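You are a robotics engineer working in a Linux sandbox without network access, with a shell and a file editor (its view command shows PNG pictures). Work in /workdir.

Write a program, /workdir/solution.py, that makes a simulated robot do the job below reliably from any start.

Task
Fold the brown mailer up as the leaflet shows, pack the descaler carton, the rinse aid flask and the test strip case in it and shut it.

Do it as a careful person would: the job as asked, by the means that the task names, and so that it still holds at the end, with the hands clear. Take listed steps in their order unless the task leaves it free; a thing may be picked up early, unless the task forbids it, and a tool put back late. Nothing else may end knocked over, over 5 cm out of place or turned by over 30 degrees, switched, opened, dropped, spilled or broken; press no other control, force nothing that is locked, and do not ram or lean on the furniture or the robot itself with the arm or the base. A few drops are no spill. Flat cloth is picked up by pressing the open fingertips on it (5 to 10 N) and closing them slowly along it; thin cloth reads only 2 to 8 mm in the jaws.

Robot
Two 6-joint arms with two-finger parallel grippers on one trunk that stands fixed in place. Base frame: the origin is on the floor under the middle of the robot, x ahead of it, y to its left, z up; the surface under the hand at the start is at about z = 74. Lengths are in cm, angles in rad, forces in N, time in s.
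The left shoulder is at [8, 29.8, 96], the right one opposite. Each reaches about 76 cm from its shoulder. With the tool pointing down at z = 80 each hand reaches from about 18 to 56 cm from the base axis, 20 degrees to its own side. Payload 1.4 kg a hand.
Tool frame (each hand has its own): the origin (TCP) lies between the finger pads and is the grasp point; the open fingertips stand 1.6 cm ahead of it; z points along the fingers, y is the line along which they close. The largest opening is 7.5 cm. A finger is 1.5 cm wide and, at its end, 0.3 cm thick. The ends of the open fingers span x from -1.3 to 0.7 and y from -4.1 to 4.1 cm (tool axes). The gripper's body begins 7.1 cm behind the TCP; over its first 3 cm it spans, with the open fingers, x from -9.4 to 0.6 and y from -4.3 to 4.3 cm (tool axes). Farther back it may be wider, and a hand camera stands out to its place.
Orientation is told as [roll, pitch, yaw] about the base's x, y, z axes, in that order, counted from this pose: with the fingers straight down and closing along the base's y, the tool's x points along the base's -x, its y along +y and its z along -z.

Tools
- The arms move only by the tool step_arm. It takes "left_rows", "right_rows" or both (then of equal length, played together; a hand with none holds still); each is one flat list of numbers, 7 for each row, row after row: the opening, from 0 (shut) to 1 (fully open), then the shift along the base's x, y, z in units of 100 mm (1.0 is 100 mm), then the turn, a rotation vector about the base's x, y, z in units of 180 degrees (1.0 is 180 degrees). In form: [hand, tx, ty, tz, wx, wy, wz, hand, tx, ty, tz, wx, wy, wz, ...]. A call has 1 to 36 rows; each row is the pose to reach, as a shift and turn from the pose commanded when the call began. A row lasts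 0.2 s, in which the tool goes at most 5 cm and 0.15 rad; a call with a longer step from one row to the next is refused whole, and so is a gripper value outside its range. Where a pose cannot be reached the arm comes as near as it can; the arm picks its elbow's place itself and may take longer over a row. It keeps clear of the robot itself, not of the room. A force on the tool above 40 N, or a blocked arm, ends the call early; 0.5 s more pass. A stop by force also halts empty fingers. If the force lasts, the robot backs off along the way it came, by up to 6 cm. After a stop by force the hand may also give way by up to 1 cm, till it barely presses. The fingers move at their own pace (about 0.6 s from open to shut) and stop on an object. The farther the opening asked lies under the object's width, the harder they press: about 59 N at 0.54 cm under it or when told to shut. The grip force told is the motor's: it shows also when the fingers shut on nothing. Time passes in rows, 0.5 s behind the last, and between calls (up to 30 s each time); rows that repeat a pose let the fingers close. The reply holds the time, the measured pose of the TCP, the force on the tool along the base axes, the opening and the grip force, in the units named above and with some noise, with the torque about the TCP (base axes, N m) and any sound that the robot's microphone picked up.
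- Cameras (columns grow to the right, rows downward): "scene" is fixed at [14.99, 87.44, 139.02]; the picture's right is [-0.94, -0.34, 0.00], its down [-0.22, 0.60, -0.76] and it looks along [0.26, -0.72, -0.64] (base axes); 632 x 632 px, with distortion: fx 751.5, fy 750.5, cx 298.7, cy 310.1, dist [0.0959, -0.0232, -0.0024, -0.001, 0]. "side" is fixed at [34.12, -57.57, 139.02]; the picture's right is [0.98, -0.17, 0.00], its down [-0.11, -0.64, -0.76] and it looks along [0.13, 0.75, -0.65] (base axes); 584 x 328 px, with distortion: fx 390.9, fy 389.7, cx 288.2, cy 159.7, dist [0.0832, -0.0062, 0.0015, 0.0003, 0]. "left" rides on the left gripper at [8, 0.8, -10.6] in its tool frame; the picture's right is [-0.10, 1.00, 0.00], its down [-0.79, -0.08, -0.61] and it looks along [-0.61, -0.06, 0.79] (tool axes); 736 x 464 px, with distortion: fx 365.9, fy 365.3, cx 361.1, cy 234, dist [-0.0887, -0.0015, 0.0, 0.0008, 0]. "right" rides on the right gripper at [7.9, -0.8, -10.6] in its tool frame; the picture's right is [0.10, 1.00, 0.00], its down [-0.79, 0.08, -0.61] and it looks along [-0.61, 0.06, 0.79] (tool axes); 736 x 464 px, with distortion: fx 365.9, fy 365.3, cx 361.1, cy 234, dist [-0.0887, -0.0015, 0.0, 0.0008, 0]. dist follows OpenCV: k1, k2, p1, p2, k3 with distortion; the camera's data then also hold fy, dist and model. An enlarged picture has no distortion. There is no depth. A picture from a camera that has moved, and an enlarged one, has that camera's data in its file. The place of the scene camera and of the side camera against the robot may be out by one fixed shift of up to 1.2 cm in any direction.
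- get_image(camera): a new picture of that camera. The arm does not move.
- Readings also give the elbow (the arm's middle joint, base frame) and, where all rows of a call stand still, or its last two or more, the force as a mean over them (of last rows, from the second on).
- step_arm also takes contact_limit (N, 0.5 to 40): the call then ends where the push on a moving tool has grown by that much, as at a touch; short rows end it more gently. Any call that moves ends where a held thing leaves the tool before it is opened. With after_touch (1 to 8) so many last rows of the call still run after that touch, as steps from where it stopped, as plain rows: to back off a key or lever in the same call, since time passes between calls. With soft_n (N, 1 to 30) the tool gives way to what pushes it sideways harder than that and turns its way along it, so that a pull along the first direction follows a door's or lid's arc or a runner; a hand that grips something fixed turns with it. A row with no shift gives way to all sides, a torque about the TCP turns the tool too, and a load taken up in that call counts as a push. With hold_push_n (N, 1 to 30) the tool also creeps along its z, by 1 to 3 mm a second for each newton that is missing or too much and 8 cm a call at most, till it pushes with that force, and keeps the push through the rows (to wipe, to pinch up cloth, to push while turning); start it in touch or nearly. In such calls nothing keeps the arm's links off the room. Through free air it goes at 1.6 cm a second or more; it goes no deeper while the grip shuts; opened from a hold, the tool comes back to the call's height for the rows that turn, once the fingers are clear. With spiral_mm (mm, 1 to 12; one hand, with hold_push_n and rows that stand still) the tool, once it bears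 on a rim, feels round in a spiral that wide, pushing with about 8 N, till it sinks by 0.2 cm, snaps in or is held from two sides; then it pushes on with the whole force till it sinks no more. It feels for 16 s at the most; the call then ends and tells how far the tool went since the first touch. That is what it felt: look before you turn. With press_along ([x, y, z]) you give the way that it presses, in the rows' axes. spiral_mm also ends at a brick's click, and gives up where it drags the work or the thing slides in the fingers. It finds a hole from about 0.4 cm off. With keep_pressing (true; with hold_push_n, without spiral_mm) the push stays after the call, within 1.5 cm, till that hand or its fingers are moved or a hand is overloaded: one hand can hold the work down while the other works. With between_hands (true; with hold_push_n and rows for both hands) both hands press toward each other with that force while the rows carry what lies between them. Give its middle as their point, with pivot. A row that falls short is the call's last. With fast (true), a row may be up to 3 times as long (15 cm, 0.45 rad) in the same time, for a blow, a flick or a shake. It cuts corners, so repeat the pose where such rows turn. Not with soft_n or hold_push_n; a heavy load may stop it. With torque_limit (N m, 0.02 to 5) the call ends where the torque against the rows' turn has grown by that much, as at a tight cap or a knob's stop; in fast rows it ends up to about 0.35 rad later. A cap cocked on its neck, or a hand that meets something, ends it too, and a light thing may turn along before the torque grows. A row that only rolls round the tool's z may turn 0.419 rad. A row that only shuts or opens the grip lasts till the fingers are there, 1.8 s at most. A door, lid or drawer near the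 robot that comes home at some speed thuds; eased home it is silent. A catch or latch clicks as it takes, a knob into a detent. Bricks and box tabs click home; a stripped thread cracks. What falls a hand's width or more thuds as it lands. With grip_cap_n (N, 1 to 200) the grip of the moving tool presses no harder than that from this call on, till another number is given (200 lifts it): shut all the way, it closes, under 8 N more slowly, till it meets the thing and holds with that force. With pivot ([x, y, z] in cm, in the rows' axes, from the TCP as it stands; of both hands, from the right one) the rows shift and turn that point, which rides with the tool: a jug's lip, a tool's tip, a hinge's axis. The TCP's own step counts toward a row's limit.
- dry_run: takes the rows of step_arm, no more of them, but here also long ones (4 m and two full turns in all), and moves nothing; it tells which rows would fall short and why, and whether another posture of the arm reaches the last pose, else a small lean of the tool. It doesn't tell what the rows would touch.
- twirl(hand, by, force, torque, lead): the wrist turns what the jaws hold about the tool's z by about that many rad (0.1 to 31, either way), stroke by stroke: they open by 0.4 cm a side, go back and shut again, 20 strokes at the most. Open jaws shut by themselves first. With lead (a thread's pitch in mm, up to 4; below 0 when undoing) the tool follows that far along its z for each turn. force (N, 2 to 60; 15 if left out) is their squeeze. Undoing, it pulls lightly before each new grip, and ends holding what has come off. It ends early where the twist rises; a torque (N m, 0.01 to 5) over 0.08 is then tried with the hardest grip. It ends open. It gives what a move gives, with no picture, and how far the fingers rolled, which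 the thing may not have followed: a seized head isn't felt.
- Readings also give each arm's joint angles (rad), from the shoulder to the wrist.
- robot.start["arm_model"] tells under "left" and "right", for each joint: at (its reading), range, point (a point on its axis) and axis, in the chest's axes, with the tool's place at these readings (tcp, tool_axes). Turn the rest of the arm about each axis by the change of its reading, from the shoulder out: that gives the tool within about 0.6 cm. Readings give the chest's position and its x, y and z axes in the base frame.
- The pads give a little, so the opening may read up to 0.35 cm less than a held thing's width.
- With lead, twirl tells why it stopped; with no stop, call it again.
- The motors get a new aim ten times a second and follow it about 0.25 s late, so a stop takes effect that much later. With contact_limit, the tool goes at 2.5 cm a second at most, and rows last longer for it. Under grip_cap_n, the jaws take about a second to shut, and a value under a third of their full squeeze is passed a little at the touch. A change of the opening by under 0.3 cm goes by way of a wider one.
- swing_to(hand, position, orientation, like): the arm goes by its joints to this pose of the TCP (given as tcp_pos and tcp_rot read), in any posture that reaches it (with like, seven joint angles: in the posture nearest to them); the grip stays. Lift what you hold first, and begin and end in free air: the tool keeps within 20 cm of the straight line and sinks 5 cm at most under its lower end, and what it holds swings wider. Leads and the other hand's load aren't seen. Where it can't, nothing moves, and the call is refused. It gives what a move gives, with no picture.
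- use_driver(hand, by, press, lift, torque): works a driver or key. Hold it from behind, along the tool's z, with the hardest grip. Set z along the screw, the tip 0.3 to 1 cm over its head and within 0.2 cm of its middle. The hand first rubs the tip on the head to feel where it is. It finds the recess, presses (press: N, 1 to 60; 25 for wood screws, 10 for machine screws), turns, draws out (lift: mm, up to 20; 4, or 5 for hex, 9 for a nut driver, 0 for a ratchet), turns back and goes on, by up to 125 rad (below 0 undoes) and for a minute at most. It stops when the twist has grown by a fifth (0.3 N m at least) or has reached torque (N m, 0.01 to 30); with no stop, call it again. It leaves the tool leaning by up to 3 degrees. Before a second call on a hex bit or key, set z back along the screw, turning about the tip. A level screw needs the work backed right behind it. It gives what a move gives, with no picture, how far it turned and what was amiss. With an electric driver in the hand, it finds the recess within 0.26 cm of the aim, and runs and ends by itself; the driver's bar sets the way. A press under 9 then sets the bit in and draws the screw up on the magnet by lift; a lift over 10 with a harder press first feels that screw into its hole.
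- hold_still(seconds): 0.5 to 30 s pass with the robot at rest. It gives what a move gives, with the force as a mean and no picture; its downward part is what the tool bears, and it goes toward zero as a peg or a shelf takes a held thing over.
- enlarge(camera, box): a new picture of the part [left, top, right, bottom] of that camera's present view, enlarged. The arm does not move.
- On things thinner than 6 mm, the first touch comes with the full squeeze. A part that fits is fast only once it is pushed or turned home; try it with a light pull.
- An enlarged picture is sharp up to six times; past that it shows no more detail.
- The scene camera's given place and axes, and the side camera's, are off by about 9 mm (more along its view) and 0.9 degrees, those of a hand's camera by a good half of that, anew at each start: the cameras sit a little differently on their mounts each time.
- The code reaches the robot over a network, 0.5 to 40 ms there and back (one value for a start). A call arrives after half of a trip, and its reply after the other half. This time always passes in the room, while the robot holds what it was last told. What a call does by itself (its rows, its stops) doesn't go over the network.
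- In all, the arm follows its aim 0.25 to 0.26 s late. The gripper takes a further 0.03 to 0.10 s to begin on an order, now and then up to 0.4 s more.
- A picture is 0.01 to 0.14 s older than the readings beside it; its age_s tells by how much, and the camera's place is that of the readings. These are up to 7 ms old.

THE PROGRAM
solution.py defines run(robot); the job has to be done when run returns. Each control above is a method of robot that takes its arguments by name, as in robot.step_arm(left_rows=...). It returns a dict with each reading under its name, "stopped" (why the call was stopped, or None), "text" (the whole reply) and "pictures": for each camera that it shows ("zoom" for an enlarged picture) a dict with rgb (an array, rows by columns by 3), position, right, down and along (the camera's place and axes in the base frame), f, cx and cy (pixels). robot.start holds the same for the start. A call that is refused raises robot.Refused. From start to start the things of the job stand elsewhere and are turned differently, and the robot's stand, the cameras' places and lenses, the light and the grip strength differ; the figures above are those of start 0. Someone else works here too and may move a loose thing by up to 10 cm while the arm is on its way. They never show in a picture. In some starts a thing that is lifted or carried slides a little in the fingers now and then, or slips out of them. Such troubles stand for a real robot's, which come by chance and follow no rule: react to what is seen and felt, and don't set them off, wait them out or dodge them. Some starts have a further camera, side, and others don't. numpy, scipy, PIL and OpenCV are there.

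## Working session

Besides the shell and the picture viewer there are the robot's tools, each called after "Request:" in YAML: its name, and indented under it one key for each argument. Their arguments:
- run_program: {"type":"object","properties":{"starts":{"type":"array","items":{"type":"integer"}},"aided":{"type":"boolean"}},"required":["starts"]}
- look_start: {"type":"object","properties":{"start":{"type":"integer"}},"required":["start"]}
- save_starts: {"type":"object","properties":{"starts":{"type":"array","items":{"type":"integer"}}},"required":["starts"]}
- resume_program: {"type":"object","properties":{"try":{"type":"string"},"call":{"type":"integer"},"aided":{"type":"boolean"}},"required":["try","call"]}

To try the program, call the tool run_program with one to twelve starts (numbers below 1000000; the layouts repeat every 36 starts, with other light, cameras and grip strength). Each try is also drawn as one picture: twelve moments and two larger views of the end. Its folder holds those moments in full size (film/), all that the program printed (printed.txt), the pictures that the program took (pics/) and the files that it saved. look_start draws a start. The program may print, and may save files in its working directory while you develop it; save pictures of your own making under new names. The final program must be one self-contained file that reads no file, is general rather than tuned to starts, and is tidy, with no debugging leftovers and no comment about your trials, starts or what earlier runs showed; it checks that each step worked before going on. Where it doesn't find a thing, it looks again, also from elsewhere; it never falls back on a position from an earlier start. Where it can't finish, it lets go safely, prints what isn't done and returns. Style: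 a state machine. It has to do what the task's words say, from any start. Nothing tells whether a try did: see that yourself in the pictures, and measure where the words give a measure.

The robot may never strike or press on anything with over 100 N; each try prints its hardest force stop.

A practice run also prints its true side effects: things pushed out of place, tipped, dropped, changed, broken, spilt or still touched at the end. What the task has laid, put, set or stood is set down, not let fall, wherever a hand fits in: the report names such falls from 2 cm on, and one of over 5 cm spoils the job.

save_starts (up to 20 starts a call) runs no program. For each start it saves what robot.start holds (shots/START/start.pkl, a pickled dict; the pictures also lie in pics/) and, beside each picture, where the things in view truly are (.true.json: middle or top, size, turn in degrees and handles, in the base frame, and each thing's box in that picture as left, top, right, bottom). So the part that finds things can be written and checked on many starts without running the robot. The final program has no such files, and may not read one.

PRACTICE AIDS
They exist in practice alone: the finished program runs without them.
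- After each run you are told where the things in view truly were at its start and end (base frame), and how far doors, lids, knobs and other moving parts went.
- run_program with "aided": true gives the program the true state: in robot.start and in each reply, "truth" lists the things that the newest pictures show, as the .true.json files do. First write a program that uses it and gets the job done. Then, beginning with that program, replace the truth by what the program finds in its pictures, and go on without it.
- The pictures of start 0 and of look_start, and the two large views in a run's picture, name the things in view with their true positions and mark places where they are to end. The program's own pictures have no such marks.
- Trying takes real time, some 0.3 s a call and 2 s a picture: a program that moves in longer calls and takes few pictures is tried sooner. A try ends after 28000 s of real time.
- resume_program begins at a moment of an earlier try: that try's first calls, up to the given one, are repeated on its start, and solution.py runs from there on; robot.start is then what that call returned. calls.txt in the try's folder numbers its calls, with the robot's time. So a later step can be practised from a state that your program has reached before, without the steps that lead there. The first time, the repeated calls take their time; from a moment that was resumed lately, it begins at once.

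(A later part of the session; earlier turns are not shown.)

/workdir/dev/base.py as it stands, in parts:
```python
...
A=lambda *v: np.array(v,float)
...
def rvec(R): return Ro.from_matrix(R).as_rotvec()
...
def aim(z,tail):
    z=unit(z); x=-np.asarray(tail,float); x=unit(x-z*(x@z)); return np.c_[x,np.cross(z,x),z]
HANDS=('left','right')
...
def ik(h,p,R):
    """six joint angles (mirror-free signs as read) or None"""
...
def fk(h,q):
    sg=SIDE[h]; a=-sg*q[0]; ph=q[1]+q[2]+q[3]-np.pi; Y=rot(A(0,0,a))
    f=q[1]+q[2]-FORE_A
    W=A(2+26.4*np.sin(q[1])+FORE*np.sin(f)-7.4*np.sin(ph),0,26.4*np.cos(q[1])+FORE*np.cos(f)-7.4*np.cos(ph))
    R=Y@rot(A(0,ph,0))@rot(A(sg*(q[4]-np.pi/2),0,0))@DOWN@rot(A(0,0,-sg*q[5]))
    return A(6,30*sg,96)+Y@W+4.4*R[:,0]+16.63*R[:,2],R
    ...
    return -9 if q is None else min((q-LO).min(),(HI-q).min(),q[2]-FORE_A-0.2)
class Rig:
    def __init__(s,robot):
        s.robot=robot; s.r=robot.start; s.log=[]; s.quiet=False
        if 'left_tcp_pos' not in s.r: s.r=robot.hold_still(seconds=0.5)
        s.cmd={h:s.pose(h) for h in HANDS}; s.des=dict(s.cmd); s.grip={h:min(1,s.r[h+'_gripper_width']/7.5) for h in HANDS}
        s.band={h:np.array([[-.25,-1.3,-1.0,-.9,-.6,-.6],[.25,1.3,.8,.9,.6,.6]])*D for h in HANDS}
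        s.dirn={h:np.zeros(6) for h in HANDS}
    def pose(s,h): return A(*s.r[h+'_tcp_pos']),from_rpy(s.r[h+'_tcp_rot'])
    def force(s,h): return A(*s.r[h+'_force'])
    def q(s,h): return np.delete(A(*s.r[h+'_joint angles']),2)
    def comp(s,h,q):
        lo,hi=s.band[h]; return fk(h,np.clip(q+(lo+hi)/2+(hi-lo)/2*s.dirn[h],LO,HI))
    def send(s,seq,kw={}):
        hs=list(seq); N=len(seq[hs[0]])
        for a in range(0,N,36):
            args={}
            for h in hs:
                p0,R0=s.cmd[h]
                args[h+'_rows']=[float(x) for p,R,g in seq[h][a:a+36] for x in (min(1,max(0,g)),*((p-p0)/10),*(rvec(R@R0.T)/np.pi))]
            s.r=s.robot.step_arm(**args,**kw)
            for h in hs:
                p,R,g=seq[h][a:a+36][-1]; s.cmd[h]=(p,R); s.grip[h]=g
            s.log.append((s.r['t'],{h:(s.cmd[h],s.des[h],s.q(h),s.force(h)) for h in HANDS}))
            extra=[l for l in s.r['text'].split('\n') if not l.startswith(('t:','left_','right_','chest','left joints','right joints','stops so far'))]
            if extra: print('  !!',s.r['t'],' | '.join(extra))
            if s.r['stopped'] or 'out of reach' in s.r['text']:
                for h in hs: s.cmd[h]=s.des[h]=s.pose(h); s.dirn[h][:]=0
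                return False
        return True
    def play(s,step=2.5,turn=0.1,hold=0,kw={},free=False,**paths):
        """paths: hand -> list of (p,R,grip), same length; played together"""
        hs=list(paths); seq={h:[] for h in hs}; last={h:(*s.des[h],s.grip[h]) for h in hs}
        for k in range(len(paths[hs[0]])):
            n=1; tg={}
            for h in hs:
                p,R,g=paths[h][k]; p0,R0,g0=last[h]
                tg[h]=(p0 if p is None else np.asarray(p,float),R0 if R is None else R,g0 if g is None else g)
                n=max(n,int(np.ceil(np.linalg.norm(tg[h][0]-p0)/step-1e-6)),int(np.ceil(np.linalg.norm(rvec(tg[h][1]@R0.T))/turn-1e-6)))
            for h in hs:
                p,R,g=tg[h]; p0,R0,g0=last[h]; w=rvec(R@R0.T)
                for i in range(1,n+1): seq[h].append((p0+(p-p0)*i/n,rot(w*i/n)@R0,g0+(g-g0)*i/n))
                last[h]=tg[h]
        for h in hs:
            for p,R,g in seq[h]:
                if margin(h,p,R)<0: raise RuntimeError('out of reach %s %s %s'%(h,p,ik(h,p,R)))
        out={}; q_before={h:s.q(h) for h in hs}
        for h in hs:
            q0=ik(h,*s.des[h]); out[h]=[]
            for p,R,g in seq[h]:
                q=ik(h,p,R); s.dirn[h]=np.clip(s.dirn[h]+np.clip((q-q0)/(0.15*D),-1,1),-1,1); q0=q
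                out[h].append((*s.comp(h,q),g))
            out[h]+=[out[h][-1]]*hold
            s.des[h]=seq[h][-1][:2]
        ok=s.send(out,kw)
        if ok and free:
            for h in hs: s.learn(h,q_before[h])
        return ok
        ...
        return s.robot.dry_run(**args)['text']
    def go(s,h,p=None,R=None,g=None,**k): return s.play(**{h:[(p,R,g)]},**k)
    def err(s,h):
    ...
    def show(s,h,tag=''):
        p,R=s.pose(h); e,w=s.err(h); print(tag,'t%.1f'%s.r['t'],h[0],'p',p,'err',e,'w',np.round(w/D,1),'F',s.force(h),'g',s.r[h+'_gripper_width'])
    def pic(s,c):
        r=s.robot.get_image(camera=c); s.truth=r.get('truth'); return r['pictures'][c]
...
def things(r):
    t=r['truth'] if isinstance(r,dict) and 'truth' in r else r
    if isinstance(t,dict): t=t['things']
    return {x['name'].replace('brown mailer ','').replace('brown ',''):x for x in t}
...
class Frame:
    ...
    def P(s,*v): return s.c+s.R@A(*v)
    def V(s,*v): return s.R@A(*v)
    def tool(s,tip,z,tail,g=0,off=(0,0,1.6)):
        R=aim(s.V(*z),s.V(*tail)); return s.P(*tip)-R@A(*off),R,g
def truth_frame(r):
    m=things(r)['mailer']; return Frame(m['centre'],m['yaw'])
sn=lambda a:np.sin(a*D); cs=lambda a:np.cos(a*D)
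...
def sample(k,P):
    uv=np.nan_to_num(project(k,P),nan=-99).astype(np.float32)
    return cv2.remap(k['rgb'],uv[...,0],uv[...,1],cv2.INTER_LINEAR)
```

Request:
run_program:
  starts: [20]
  aided: true

```text
start 20: the program ran to its end; ended at 51 s after 25 calls; force stops 0; side effects: kit box front is still touched; picture: runs/010_start20/film.png
truly, at the start (base frame, cm): brown mailer middle [41.6, -2.1, 74.1], turned -83.0 degrees; descaler carton middle [42.7, -38.3, 74.9], turned -108.0 degrees; brown mailer inside top [42.0, -2.0, 74.3], turned -83.0 degrees; rinse aid flask middle [62.6, 20.5, 75.0], turned 138.0 degrees; test strip case middle [63.7, -33.5, 74.8], turned 97.0 degrees; brown mailer right front ear middle [34.5, -15.0, 74.1], turned to -0.0 degrees (shut 90.0, open 0.0); brown mailer front wall middle [32.9, -3.2, 74.1], turned to -0.0 degrees (shut 90.0, open 0.0); brown mailer right outer wall middle [43.3, -15.3, 74.1], turned to -0.0 degrees (shut 90.0, open 0.0); brown mailer right wall top middle [43.7, -19.0, 74.1], turned to 0.0 degrees (shut 90.0, open 0.0); brown mailer right inner wall middle [44.2, -22.7, 74.1], turned to 0.0 degrees (shut 90.0, open 0.0); brown mailer right back ear middle [51.7, -12.8, 74.1], turned to 0.0 degrees (shut 90.0, open 0.0); brown mailer left inner wall middle [39.1, 18.6, 74.1], turned to 0.0 degrees (shut 90.0, open 0.0); cream pot middle [63.3, 61.0, 77.1], turned 90.0 degrees; brown mailer left front ear middle [31.5, 8.6, 74.1], turned to -0.0 degrees (shut 90.0, open 0.0); brown mailer back wall middle [50.4, -1.0, 74.1], turned to -0.0 degrees (shut 90.0, open 0.0); brown mailer left wall top middle [39.5, 14.9, 74.1], turned to 0.0 degrees (shut 90.0, open 0.0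)
truly, at the end (base frame, cm): brown mailer middle [41.6, -1.4, 74.2], turned -83.0 degrees; descaler carton middle [42.7, -38.3, 74.9], turned -108.0 degrees; brown mailer inside top [42.0, -1.3, 74.3], turned -83.0 degrees; rinse aid flask middle [62.6, 20.5, 75.0], turned 138.0 degrees; test strip case middle [63.7, -33.5, 74.8], turned 97.0 degrees; brown mailer left front ear middle [31.5, 9.3, 74.4], turned to 5.4 degrees (shut 90.0, open 0.0); brown mailer front wall middle [32.9, -2.5, 74.1], turned to 0.0 degrees (shut 90.0, open 0.0); brown mailer right front ear middle [34.5, -14.3, 74.2], turned to 0.1 degrees (shut 90.0, open 0.0); brown mailer left wall top middle [39.4, 15.5, 74.2], turned to -0.0 degrees (shut 90.0, open 0.0); brown mailer left outer wall middle [39.9, 11.8, 74.2], turned to 0.0 degrees (shut 90.0, open 0.0); brown mailer left inner wall middle [39.0, 19.2, 74.2], turned to -0.0 degrees (shut 90.0, open 0.0); brown mailer right outer wall middle [43.3, -14.6, 74.2], turned to 0.0 degrees (shut 90.0, open 0.0); brown mailer right wall top middle [43.8, -18.3, 74.2], turned to -0.0 degrees (shut 90.0, open 0.0); brown mailer back wall middle [50.4, -0.3, 74.2], turned to -0.0 degrees (shut 90.0, open 0.0); brown mailer right back ear middle [51.8, -12.1, 74.2], turned to -0.0 degrees (shut 90.0, open 0.0); brown mailer right inner wall middle [44.3, -22.0, 74.2], turned to -0.0 degrees (shut 90.0, open 0.0)
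truly, parts that move: brown mailer right front ear turns from 90 (shut) to 0 (open) degrees: -0 at the start, -0 to 0.1 on the way, 0.1 at the end; brown mailer front wall turns from 90 (shut) to 0 (open) degrees: -0 at the start, -0 to -0 on the way, 0 at the end; brown mailer right outer wall turns from 90 (shut) to 0 (open) degrees: -0 at the start, -0 to -0 on the way, 0 at the end; brown mailer right wall top turns from 90 (shut) to 0 (open) degrees: 0 at the start, 0 to 0 on the way, -0 at the end; brown mailer right inner wall turns from 90 (shut) to 0 (open) degrees: 0 at the start, 0 to 0 on the way, -0 at the end; brown mailer right back ear turns from 90 (shut) to 0 (open) degrees: 0 at the start, 0 to 0 on the way, -0 at the end; brown mailer left inner wall turns from 90 (shut) to 0 (open) degrees: 0 at the start, 0 to 0 on the way, -0 at the end; brown mailer left front ear turns from 90 (shut) to 0 (open) degrees: -0 at the start, -0 to 18.7 on the way, 5.4 at the end
 t7.6 l p [31.23 12.32 75.58] err [ 0.21  0.25 -0.18] w [ 0.4 -0.6 -0. ] F [0.2 0.8 5. ] g 0.0
 t7.6 r p [34.83 -6.85 75.45] err [ 0.33 -0.25 -2.5 ] w [-2.6 -1.9  0.3] F [-1.8 -7.  17. ] g 0.0
g [41.7, -1.7, 74.2] 0.0 j[ 0.7  1.5  1.1 -4.1 -2.5  0.9] t10.2 l p [30.98 13.87 75.75] err [ 0.46 -1.3  -0.35] w [-2.8 -1.3 -0.1] F [0.4 4.3 1.9] g 4.79
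x-12.0 z-0.1 [41.7, -1.7, 74.2] 0.0 j[ 1.5  1.7 -1.5 -3.  -3.9  2.1] t11.5 l p [30.99 13.74 75.83] err [ 0.61 -2.52 -0.33] w [-4.7 -1.7  0.2] F [-1.6  8.1  5.2] g 4.8
x-11.0 z0.0 [41.7, -1.7, 74.2] 0.0 j[ 1.8  1.5 -1.3 -4.4 -5.4  2.6] t12.6 l p [31.02 13.64 75.93] err [ 0.7  -3.41 -0.33] w [-6.8 -2.1  0.6] F [-1.5  9.1  5.2] g 4.79
x-11.0 z0.6 [41.7, -1.7, 74.2] 0.1 j[ 1.8 -1.8 -1.4 -3.5 -5.5  2.5] t13.5 l p [31.02 13.6  76.03] err [ 0.7  -3.37  0.17] w [-6.9 -2.   0.4] F [ 0.   8.3 -1.9] g 4.8
x-11.0 z1.2 [41.7, -1.6, 74.2] 4.4 j[ 1.8 -2.1 -1.5 -3.2 -5.5  2.2] t14.4 l p [31.06 13.58 76.44] err [ 0.66 -3.35  0.36] w [-6.9 -2.2  0.1] F [ 1.   8.1 -1.2] g 4.8
x-10.7 z1.8 [41.7, -1.6, 74.2] 11.5 j[ 1.9 -2.  -1.6 -3.4 -5.7  2.4] t15.4 l p [31.07 13.48 77.05] err [ 0.69 -3.55  0.35] w [-7.3 -2.1  0.3] F [ 0.6  8.6 -1.2] g 4.79
x-10.3 z2.4 [41.6, -1.6, 74.2] 18.7 j[ 2.  -1.8 -2.  -3.4 -5.9  2.6] t16.3 l p [31.09 13.29 77.66] err [ 0.72 -3.76  0.34] w [-7.5 -2.1  0.4] F [ 0.8  7.9 -0.8] g 4.79
in [41.6, -1.6, 74.2] 10.0 j[ 1.3 -1.4 -0.2 -5.5 -9.1  1.1] [2.6 6.8 0.5]  released [41.6, -1.6, 74.2] 4.9 j
in [41.6, -1.6, 74.2] 4.9 j[ 0.1 -0.1 -0.9  0.8  0.4  0.7] [-0.9  0.6  0. ]  released [41.6, -1.6, 74.2] 4.9 j
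in [41.6, -1.6, 74.2] 4.9 j[ 0.4  1.1 -1.3  1.1  0.8  0.6] [-2.6  1.4 -0.1]  released [41.7, -1.5, 74.2] 4.9 j
in [41.7, -1.5, 74.2] 0.5 j[ 1.4  0.5 -1.8 -1.9 -3.6  2.1] [-2.8  6.8  1.7]  released [41.7, -1.5, 74.2] 5.7 j
in [41.7, -1.5, 74.2] 4.8 j[ 1.8  1.7 -0.9 -4.9 -4.9  2.7] [-1.5  9.5  6.4]  released [41.6, -1.5, 74.2] 5.6 j
in [41.6, -1.5, 74.2] 5.6 j[ 2.8  3.7 -1.  -9.3 -7.3  4. ] [ 0.  13.5 17.6]  released [41.6, -1.4, 74.2] 5.4 j
later [41.6, -1.4, 74.2] 5.4 j[-0.   0.6  0.5 -0.4 -0.5 -0.5]
```

```bash
cd /workdir/dev; cat >> base.py <<'E'
def jac(h,q,off=(0,0,0)):
    """6x6: tip velocity (cm) and turn (rad) per joint rad"""
    p0,R0=fk(h,q); J=np.zeros((6,6))
    for j in range(6):
        d=np.zeros(6); d[j]=1e-5; p,R=fk(h,q+d)
        J[:3,j]=(p+R@A(*off)-p0-R0@A(*off))/1e-5; J[3:,j]=rvec(R@R0.T)/1e-5
    return J
E
cat > t.py <<'E'
from base import *
for run in ('010_start20','008_start20'):
  L=pickle.load(open(f'../runs/{run}/log.pkl','rb'))
  for t,d in L:
    for h in HANDS:
      c,m,q,F=d[h]
      if np.linalg.norm(F)<9 or (h=='right' and t>9 and run[1]=='1') or (h=='right' and t>28): continue
      off=(0,-2.4,1.6) if (h=='left' and run[1]=='1') else (0,0,1.6)
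      tau=jac(h,q,off)[:3].T@F/100; dq=ik(h,*c)-q
      print(t,h[0],np.round(dq/D,1),'tau',tau,'K',np.round(-tau/dq))
E
python3 t.py
```

```text
7.6 r [ 0.9  4.6  0.4 -4.5  2.5 -0.5] tau [-1.58 -4.8  -0.9   1.22 -0.8   0.09] K [100.  60. 128.  16.  18.  11.]
11.5 l [ 1.5  1.7 -1.5 -3.  -3.9  2.1] tau [-1.75 -0.32  1.64  1.59  0.98 -0.4 ] K [69. 11. 63. 31. 14. 11.]
12.6 l [ 1.8  1.5 -1.3 -4.4 -5.4  2.6] tau [-2.02 -0.21  1.87  1.76  1.17 -0.44] K [64.  8. 80. 23. 12. 10.]
19.5 l [-0.1  2.4  1.1 -1.9  0.8 -1.2] tau [-0.26 -2.72 -1.18  0.17 -0.86  0.09] K [-128.   65.   60.    5.   60.    4.]
23.8 l [ 0.1  2.5  1.  -2.2  0.9 -1.1] tau [-0.15 -3.17 -1.72 -0.04 -1.05  0.16] K [153.  73. 103.  -1.  68.   8.]
35.3 l [ 1.8  1.7 -0.9 -4.9 -4.9  2.7] tau [-2.14 -0.83  1.4   1.39  0.74 -0.36] K [69. 28. 85. 16.  9.  8.]
40.3 l [ 2.8  3.7 -1.  -9.3 -7.3  4. ] tau [-3.58 -4.25 -0.33  1.49  0.81 -0.4 ] K [ 72.  65. -19.   9.   6.   6.]
27.2 r [ 0.6  3.1  0.7 -3.1  2.5 -0.1] tau [-0.84 -2.96 -0.2   0.92 -0.77  0.11] K [86. 55. 16. 17. 17. 63.]
28.4 l [ 1.4  1.8 -1.1 -2.1  0.5  1.3] tau [-0.79 -0.99  1.21  1.21 -0.07 -0.1 ] K [32. 32. 65. 33.  8.  5.]
29.3 l [ 1.8  2.1 -1.  -4.2 -0.4  1.5] tau [-1.79 -2.07  1.05  1.51  0.14 -0.18] K [58. 56. 63. 21. 19.  7.]
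30.2 l [ 2.2  2.4 -0.9 -5.3 -1.2  1.8] tau [-2.21 -2.12  1.29  1.73  0.36 -0.26] K [58. 50. 80. 19. 17.  8.]
31.1 l [ 2.5  2.7 -0.9 -6.5 -2.2  2.1] tau [-2.77 -2.39  1.59  2.08  0.6  -0.35] K [ 64.  51. 105.  18.  16.  10.]
```

```bash
cd /workdir; python3 - <<'E'
s=open('dev/base.py').read()
s=s.replace("s.dirn={h:np.zeros(6) for h in HANDS}","s.dirn={h:np.zeros(6) for h in HANDS}; s.push={h:np.zeros(6) for h in HANDS}")
s=s.replace("""    def comp(s,h,q):
        lo,hi=s.band[h]; return fk(h,np.clip(q+""","""    def comp(s,h,q,w=None):
        w=s.push[h] if w is None else w
        if w.any(): q=q+(jac(h,q).T@A(*(w[:3]/100),*w[3:]))/KP
        lo,hi=s.band[h]; return fk(h,np.clip(q+""")
s=s.replace("last={h:(*s.des[h],s.grip[h]) for h in hs}","last={h:(*s.des[h],s.grip[h],s.push[h]) for h in hs}")
s=s.replace("p,R,g=paths[h][k]; p0,R0,g0=last[h]","p,R,g,w=(*paths[h][k],np.zeros(6))[:4]; p0,R0,g0,w0=last[h]")
s=s.replace("g0 if g is None else g)\n","g0 if g is None else g,w0 if w is None else w)\n                n=max(n,int(np.ceil(np.linalg.norm(tg[h][3][:3]-w0[:3])/4-1e-6)))\n")
s=s.replace("p,R,g=tg[h]; p0,R0,g0=last[h]; w=rvec(R@R0.T)","p,R,g,f=tg[h]; p0,R0,g0,f0=last[h]; w=rvec(R@R0.T)")
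s=s.replace("g0+(g-g0)*i/n))","g0+(g-g0)*i/n,f0+(f-f0)*i/n))")
s=s.replace("""            for p,R,g in seq[h]:
                if margin""","""            for p,R,g,f in seq[h]:
                if margin""")
s=s.replace("""            for p,R,g in seq[h]:
                q=ik""","""            for p,R,g,f in seq[h]:
                q=ik""")
s=s.replace("(*s.comp(h,q),g))","(*s.comp(h,q,f),g))")
s=s.replace("s.des[h]=seq[h][-1][:2]","s.des[h]=seq[h][-1][:2]; s.push[h]=seq[h][-1][3]")
s=s.replace("s.dirn[h][:]=0","s.dirn[h][:]=0; s.push[h]=np.zeros(6)")
s=s.replace("[(p,R,g)]},**k)","[(p,R,g,None)]},**k)")
s=s.replace("s.q(h),s.force(h)) for","s.q(h),A(*s.force(h),*s.r[h+'_torque'])) for")
s=s.replace("class Rig:","KP=A(80,80,80,10,10,10)\nclass Rig:")
s=s.replace("""    def tool(s,tip,z,tail,g=0,off=(0,0,1.6)):
        R=aim(s.V(*z),s.V(*tail)); return s.P(*tip)-R@A(*off),R,g""","""    def tool(s,tip,z,tail,g=0,off=(0,0,1.6),f=(0,0,0)):
        R=aim(s.V(*z),s.V(*tail)); F=s.V(*f); return s.P(*tip)-R@A(*off),R,g,A(*F,*np.cross(R@A(*off)/100,F))""")
open('dev/base.py','w').write(s)
E
cat > dev/e2.py <<'E'
def run(robot):
    G=Rig(robot); F=truth_frame(robot.start)
    def L(x,z,t=0,g=0,y=-8.0,f=(0,0,0)): return F.tool((x,y,z),(sn(t),0,-cs(t)),(0,1,0),g,off=(0,-3.75*g-0.3,1.6),f=f)
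    H=lambda z,f=0: F.tool((3.5,-7,z),(-sn(25),0,-cs(25)),(0,1,0),f=(0,0,-f))
    G.play(left=[L(-15.5,8)],right=[H(6)])
    G.play(left=[L(-15.5,1)],right=[H(1)],step=1,free=True,hold=1)
    G.play(left=[L(-15.5,0,f=(0,0,-1))],right=[H(0.3,18)],step=0.6,hold=1); G.show('left'); G.show('right')
    ang=lambda:'%s %s'%(things(G.r)['mailer']['centre'],things(G.r).get('left front ear',{}).get('now'))
    g=0.4; G.go('left',g=g,hold=2); G.show('left','g '+ang())
    for a in (0,10,20,30,40,50,60):
        G.play(left=[L(-9.5-4.8*cs(a),4.8*sn(a),0,g,f=(7*cs(a)+sn(a)+0,0,-7*sn(a)+(1 if a else 0)*cs(a)))],step=0.4); G.show('left','a%d '%a+ang())
    G.pic('left')
    G.play(left=[L(-12,4.4,0,g),L(-13,6,0,g),L(-16,6,0,0),L(-16,1.5,20,0)]); print('released',ang())
    L2=lambda x,z:L(x,z,20,0,f=(1,0,0))
    for x,z in ((-10.3,2.6),(-9.3,3.2),(-8,3.2),(-7,2.7),(-6.2,1.9),(-6,0.8)):
        G.play(left=[L2(-11.5,2.5),L2(x,z)] if x<-9 else [L2(-10.5,3),L2(-8.5,3.2),L2(x,z)],step=1.2,hold=1); print('in',ang(),G.force('left'),end='')
        G.play(left=[L(-11.5,3,20),L(-14.5,2.2,20)] if x<-8.5 else [L(-8.5,3.3,20),L(-13,3.0,20)],step=1.5); print('  released',ang()[:24])
    G.r=robot.hold_still(seconds=8); print('later',ang())
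    G.pic('left')
    pickle.dump(G.log,open('log.pkl','wb'))
E
cat dev/base.py dev/e2.py > solution.py; cat > dev/t.py <<'E'
import os
for be in ('egl','osmesa'):
    r=os.popen(f'MUJOCO_GL={be} python3 -c "import mujoco; print(mujoco.__version__); m=mujoco.MjModel.from_xml_string(\'<mujoco/>\'); r=mujoco.Renderer(m); r.update_scene(mujoco.MjData(m)); print(r.render().shape)" 2>&1 | tail -2').read(); print(be,r[:300])
E
python3 dev/t.py
```

```text
egl                          ^^^^^^^^^^^^^^^^^^^^^^^^^^^^^^
AttributeError: 'NoneType' object has no attribute 'eglQueryString'

osmesa                                         ^^^^^^^^^^^^^^^^
AttributeError: 'NoneType' object has no attribute 'glGetError'
```

Request:
run_program:
  starts: [20]
  aided: true

```text
start 20: the program ran to its end; ended at 50 s after 27 calls; force stops 0; side effects: kit box front is still touched; picture: runs/011_start20/film.png
truly, at the start (base frame, cm): brown mailer middle [41.6, -2.1, 74.1], turned -83.0 degrees; descaler carton middle [42.7, -38.3, 74.9], turned -108.0 degrees; brown mailer inside top [42.0, -2.0, 74.3], turned -83.0 degrees; rinse aid flask middle [62.6, 20.5, 75.0], turned 138.0 degrees; test strip case middle [63.7, -33.5, 74.8], turned 97.0 degrees; brown mailer right front ear middle [34.5, -15.0, 74.1], turned to -0.0 degrees (shut 90.0, open 0.0); brown mailer front wall middle [32.9, -3.2, 74.1], turned to -0.0 degrees (shut 90.0, open 0.0); brown mailer right outer wall middle [43.3, -15.3, 74.1], turned to -0.0 degrees (shut 90.0, open 0.0); brown mailer right wall top middle [43.7, -19.0, 74.1], turned to 0.0 degrees (shut 90.0, open 0.0); brown mailer right inner wall middle [44.2, -22.7, 74.1], turned to 0.0 degrees (shut 90.0,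 open 0.0); brown mailer right back ear middle [51.7, -12.8, 74.1], turned to 0.0 degrees (shut 90.0, open 0.0); brown mailer left inner wall middle [39.1, 18.6, 74.1], turned to 0.0 degrees (shut 90.0, open 0.0); cream pot middle [63.3, 61.0, 77.1], turned 90.0 degrees; brown mailer left front ear middle [31.5, 8.6, 74.1], turned to -0.0 degrees (shut 90.0, open 0.0); brown mailer back wall middle [50.4, -1.0, 74.1], turned to -0.0 degrees (shut 90.0, open 0.0); brown mailer left wall top middle [39.5, 14.9, 74.1], turned to 0.0 degrees (shut 90.0, open 0.0)
truly, at the end (base frame, cm): brown mailer middle [41.6, -2.1, 74.2], turned -83.0 degrees; descaler carton middle [42.7, -38.3, 74.9], turned -108.0 degrees; brown mailer inside top [42.0, -2.0, 74.3], turned -83.0 degrees; rinse aid flask middle [62.6, 20.5, 75.0], turned 138.0 degrees; test strip case middle [63.7, -33.5, 74.8], turned 97.0 degrees; brown mailer left front ear middle [31.5, 8.5, 74.9], turned to 18.0 degrees (shut 90.0, open 0.0); brown mailer front wall middle [32.9, -3.2, 74.1], turned to 0.0 degrees (shut 90.0, open 0.0); brown mailer right front ear middle [34.5, -15.0, 74.1], turned to 0.0 degrees (shut 90.0, open 0.0); brown mailer left outer wall middle [40.0, 11.1, 74.2], turned to 0.0 degrees (shut 90.0, open 0.0); brown mailer left wall top middle [39.5, 14.9, 74.2], turned to -0.0 degrees (shut 90.0, open 0.0); brown mailer left inner wall middle [39.1, 18.6, 74.2], turned to -0.0 degrees (shut 90.0, open 0.0); brown mailer right outer wall middle [43.3, -15.3, 74.2], turned to 0.0 degrees (shut 90.0, open 0.0); brown mailer right wall top middle [43.7, -19.0, 74.2], turned to -0.0 degrees (shut 90.0, open 0.0); brown mailer back wall middle [50.4, -1.0, 74.2], turned to -0.0 degrees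 (shut 90.0, open 0.0); brown mailer left back ear middle [48.8, 10.8, 74.2], turned to -0.0 degrees (shut 90.0, open 0.0); brown mailer right back ear middle [51.7, -12.8, 74.2], turned to -0.0 degrees (shut 90.0, open 0.0)
truly, parts that move: brown mailer right front ear turns from 90 (shut) to 0 (open) degrees: -0 at the start, -0 to -0 on the way, 0 at the end; brown mailer front wall turns from 90 (shut) to 0 (open) degrees: -0 at the start, -0 to -0 on the way, 0 at the end; brown mailer right outer wall turns from 90 (shut) to 0 (open) degrees: -0 at the start, -0 to -0 on the way, 0 at the end; brown mailer right wall top turns from 90 (shut) to 0 (open) degrees: 0 at the start, 0 to 0 on the way, -0 at the end; brown mailer right inner wall turns from 90 (shut) to 0 (open) degrees: 0 at the start, 0 to 0 on the way, -0 at the end; brown mailer right back ear turns from 90 (shut) to 0 (open) degrees: 0 at the start, 0 to 0 on the way, -0 at the end; brown mailer left inner wall turns from 90 (shut) to 0 (open) degrees: 0 at the start, 0 to 0 on the way, -0 at the end; brown mailer left front ear turns from 90 (shut) to 0 (open) degrees: -0 at the start, -0 to 45 on the way, 18 at the end
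 t7.4 l p [31.57 12.42 75.58] err [0.16 0.19 0.02] w [ 0.5 -0.5 -0.1] F [0.1 0.5 4.4] g 0.0
 t7.4 r p [34.67 -7.39 75.4 ] err [0.49 0.29 0.35] w [ 1.  -0.3 -0.5] F [-1.3 -1.9 21.3] g 0.0
g [41.6, -2.1, 74.1] 0.0 t9.6 l p [31.47 12.73 75.63] err [ 0.26 -0.12 -0.03] w [-0.3 -0.6  0.1] F [ 0.1  0.9 -0.3] g 2.99
a0 [41.6, -2.1, 74.1] -0.0 t10.5 l p [31.55 12.52 75.66] err [ 0.15  0.39 -0.06] w [ 0.7  0.1 -0.1] F [ 2.1  4.3 -0.6] g 2.93
a10 [41.6, -2.1, 74.1] 7.0 t11.6 l p [31.61 12.47 76.32] err [0.1  0.36 0.11] w [ 0.7 -0.2 -0.1] F [-1.9  7.3 -1.8] g 2.95
a20 [41.6, -2.1, 74.1] 13.8 t12.7 l p [31.63 12.36 76.87] err [0.1  0.26 0.37] w [ 1.  -0.3 -0.1] F [-0.5  5.3 -3.8] g 2.95
a30 [41.6, -2.1, 74.1] 21.4 t13.8 l p [31.63 12.17 77.51] err [0.15 0.1  0.49] w [ 0.9 -0.6 -0.1] F [-0.2  6.5 -1.3] g 2.95
a40 [41.6, -2.1, 74.1] 31.3 t15.0 l p [31.67 11.81 78.29] err [ 0.16 -0.02  0.4 ] w [ 0.7 -0.6 -0.1] F [-1.2  6.7  0.1] g 2.95
a50 [41.6, -2.1, 74.2] 38.7 t16.1 l p [31.71 11.46 78.84] err [ 0.2  -0.26  0.44] w [ 0.3 -0.8  0. ] F [-0.2  5.9  0.1] g 2.95
a60 [41.6, -2.1, 74.2] 45.0 t17.3 l p [31.69 11.11 79.26] err [ 0.3  -0.59  0.5 ] w [-0.5 -0.8 -0.3] F [-1.8  6.3  1.7] g 2.95
released [41.6, -2.1, 74.2] 18.1
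in [41.6, -2.1, 74.2] 18.1 [-1.6  0.5  1.9]  released [41.6, -2.1, 74.2] 18.1
in [41.6, -2.1, 74.2] 18.1 [-2.4  1.9  0.8]  released [41.6, -2.1, 74.2] 18.1
in [41.6, -2.1, 74.2] 18.1 [-3.1  1.8  0.6]  released [41.6, -2.1, 74.2] 18.1
in [41.6, -2.1, 74.2] 18.1 [-1.6  1.9  1.5]  released [41.6, -2.1, 74.2] 18.1
in [41.6, -2.1, 74.2] 18.1 [-1.6  2.2  1.8]  released [41.6, -2.1, 74.2] 18.1
in [41.6, -2.1, 74.2] 18.1 [-2.6  1.5  1.5]  released [41.6, -2.1, 74.2] 18.1
later [41.6, -2.1, 74.2] 18.0
```

```bash
cd /workdir
cat > dev/e2.py <<'E'
def run(robot):
    G=Rig(robot); F=truth_frame(robot.start)
    def L(x,z,t=0,g=0,y=-8.0,f=(0,0,0)): return F.tool((x,y,z),(sn(t),0,-cs(t)),(0,1,0),g,off=(0,-3.75*g-0.3,1.6),f=f)
    H=lambda z,f=0: F.tool((4.5,-7,z),(-sn(25),0,-cs(25)),(0,1,0),f=(0,0,-f))
    G.play(left=[L(-15.5,8)],right=[H(6)])
    G.play(left=[L(-15.5,1)],right=[H(1)],step=1,free=True,hold=1)
    G.play(left=[L(-15.5,0,f=(0,0,-1))],right=[H(0.3,18)],step=0.6,hold=1)
    ang=lambda:'%s'%(things(G.r).get('left front ear',{}).get('now'))
    g=0.4; G.go('left',g=g,hold=2)
    G.play(left=[L(-9.5-4.8*cs(a),4.8*sn(a),0,g,f=(7*cs(a)+sn(a)*2,0,-7*sn(a)+(2 if a else 0)*cs(a))) for a in (0,10,20,30,40,50,60,70)],step=0.4); print('in',ang())
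    G.play(left=[L(-12,4.4,0,g),L(-13,6,0,g),L(-16,6,0,0),L(-16,0.6,30,0)]); print('released',ang())
    L2=lambda a,f=1.5,r=3.3:L(-9.5-r*cs(a),0.15+r*sn(a)+0.2,30,0,f=(f*sn(a),0,f*cs(a)))
    G.play(left=[L(-13,0.6,30)],step=1)
    for top,wait in ((90,0),(90,0),(90,6),(120,0),(150,0),(180,0),(180,0),(180,6)):
        G.play(left=[L2(a,1.5 if a<175 else 6) for a in range(30,top+1,15)],step=1.2,hold=1); print('in',top,wait,ang(),G.force('left'),end='')
        if wait: G.r=robot.hold_still(seconds=wait)
        G.play(left=[L2(a,0) for a in range(top,14,-15)],step=1.5); print('  released',ang())
    G.r=robot.hold_still(seconds=8); print('later',ang())
    G.pic('left')
    G.play(left=[L(-14,7,0),L(-6,7,0),L(-6,3,0),L(-9,3,0),L(-11.5,2.5,0)],step=1.5); print('pushed back',ang())
    G.play(left=[L(-6,3,0)],step=1.5); print('released',ang())
    pickle.dump(G.log,open('log.pkl','wb'))
E
cat dev/base.py dev/e2.py > solution.py
```

```text
(no output)
```

Request:
run_program:
  starts: [20]
  aided: true

```text
start 20: the program ran to its end; ended at 85 s after 29 calls; force stops 0; side effects: kit box front is still touched; picture: runs/012_start20/film.png
truly, at the start (base frame, cm): brown mailer middle [41.6, -2.1, 74.1], turned -83.0 degrees; descaler carton middle [42.7, -38.3, 74.9], turned -108.0 degrees; brown mailer inside top [42.0, -2.0, 74.3], turned -83.0 degrees; rinse aid flask middle [62.6, 20.5, 75.0], turned 138.0 degrees; test strip case middle [63.7, -33.5, 74.8], turned 97.0 degrees; brown mailer right front ear middle [34.5, -15.0, 74.1], turned to -0.0 degrees (shut 90.0, open 0.0); brown mailer front wall middle [32.9, -3.2, 74.1], turned to -0.0 degrees (shut 90.0, open 0.0); brown mailer right outer wall middle [43.3,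 -15.3, 74.1], turned to -0.0 degrees (shut 90.0, open 0.0); brown mailer right wall top middle [43.7, -19.0, 74.1], turned to 0.0 degrees (shut 90.0, open 0.0); brown mailer right inner wall middle [44.2, -22.7, 74.1], turned to 0.0 degrees (shut 90.0, open 0.0); brown mailer right back ear middle [51.7, -12.8, 74.1], turned to 0.0 degrees (shut 90.0, open 0.0); brown mailer left inner wall middle [39.1, 18.6, 74.1], turned to 0.0 degrees (shut 90.0, open 0.0); cream pot middle [63.3, 61.0, 77.1], turned 90.0 degrees; brown mailer left front ear middle [31.5, 8.6, 74.1], turned to -0.0 degrees (shut 90.0, open 0.0); brown mailer back wall middle [50.4, -1.0, 74.1], turned to -0.0 degrees (shut 90.0, open 0.0); brown mailer left wall top middle [39.5, 14.9, 74.1], turned to 0.0 degrees (shut 90.0, open 0.0)
truly, at the end (base frame, cm): brown mailer middle [41.6, -2.1, 74.2], turned -83.0 degrees; descaler carton middle [42.7, -38.3, 74.9], turned -108.0 degrees; brown mailer inside top [42.0, -2.0, 74.3], turned -83.0 degrees; rinse aid flask middle [62.6, 20.5, 75.0], turned 138.0 degrees; test strip case middle [63.7, -33.5, 74.8], turned 97.0 degrees; brown mailer left front ear middle [31.7, 7.0, 76.4], turned to 71.6 degrees (shut 90.0, open 0.0); brown mailer front wall middle [32.9, -3.2, 74.1], turned to 0.0 degrees (shut 90.0, open 0.0); brown mailer right front ear middle [34.5, -15.0, 74.1], turned to 0.0 degrees (shut 90.0, open 0.0); brown mailer right outer wall middle [43.3, -15.3, 74.2], turned to 0.0 degrees (shut 90.0, open 0.0); brown mailer left outer wall middle [40.0, 11.1, 74.2], turned to 0.0 degrees (shut 90.0, open 0.0); brown mailer left wall top middle [39.5, 14.9, 74.2], turned to -0.0 degrees (shut 90.0, open 0.0); brown mailer right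 wall top middle [43.7, -19.1, 74.2], turned to -0.0 degrees (shut 90.0, open 0.0); brown mailer left inner wall middle [39.1, 18.6, 74.2], turned to -0.0 degrees (shut 90.0, open 0.0); brown mailer right inner wall middle [44.2, -22.7, 74.2], turned to -0.0 degrees (shut 90.0, open 0.0); brown mailer back wall middle [50.4, -1.0, 74.2], turned to -0.1 degrees (shut 90.0, open 0.0); brown mailer right back ear middle [51.7, -12.8, 74.2], turned to -0.0 degrees (shut 90.0, open 0.0)
truly, parts that move: brown mailer right front ear turns from 90 (shut) to 0 (open) degrees: -0 at the start, -0 to -0 on the way, 0 at the end; brown mailer front wall turns from 90 (shut) to 0 (open) degrees: -0 at the start, -0 to -0 on the way, 0 at the end; brown mailer right outer wall turns from 90 (shut) to 0 (open) degrees: -0 at the start, -0 to -0 on the way, 0 at the end; brown mailer right wall top turns from 90 (shut) to 0 (open) degrees: 0 at the start, 0 to 0 on the way, -0 at the end; brown mailer right inner wall turns from 90 (shut) to 0 (open) degrees: 0 at the start, 0 to 0 on the way, -0 at the end; brown mailer right back ear turns from 90 (shut) to 0 (open) degrees: 0 at the start, 0 to 0 on the way, -0 at the end; brown mailer left inner wall turns from 90 (shut) to 0 (open) degrees: 0 at the start, 0 to 0 on the way, -0 at the end; brown mailer left front ear turns from 90 (shut) to 0 (open) degrees: -0 at the start, -0 to 172 on the way, 71.6 at the end
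in 61.0
released 28.7
in 90 0 84.5 [-2.5  2.9  0.5]  released 41.1
in 90 0 86.3 [-3.   2.6  0.3]  released 43.8
in 90 6 87.5 [-0.7  2.2 -0.2]  released 50.1
in 120 0 107.9 [-2.5  3.3  1.6]  released 55.6
in 150 0 148.5 [-3.8  1.8  3. ]  released 76.3
in 180 0 172.0 [-1.8  3.2 11.1]  released 92.5
in 180 0 172.0 [-2.6  4.3 12.8]  released 97.3
in 180 6 172.0 [-3.   1.9 12.4]  released 103.3
later 103.3
pushed back 39.2
released 71.6
```

```bash
cd /workdir
cd dev; cat > t.py <<'E'
from base import *
import json
k={a:(np.array(b) if isinstance(b,list) else b) for a,b in json.load(open('../runs/003_start0/pics/006_zoom.json')).items()}
k['rgb']=cv2.imread('../runs/003_start0/pics/006_zoom.png')
F=Frame((40.9,17.5),122)
S=36
Y,X=np.meshgrid(np.arange(31,-14,-1/S),np.arange(-16,27,1/S),indexing='ij')
def rect(P): return sample(k,P)
P=F.c+np.stack([X,Y,X*0+0.3],-1)@F.R.T
im=rect(P)
im=np.clip(im*1.5,0,255).astype(np.uint8)
for x in range(-15,27,5): cv2.line(im,((x+16)*S,0),((x+16)*S,20),(0,255,0),1); cv2.putText(im,str(x),((x+16)*S,35),0,0.5,(0,255,0))
cv2.imwrite('../view/a.png',im); print(im.shape)
E
python3 t.py
```

```text
(1620, 1548, 3)
```

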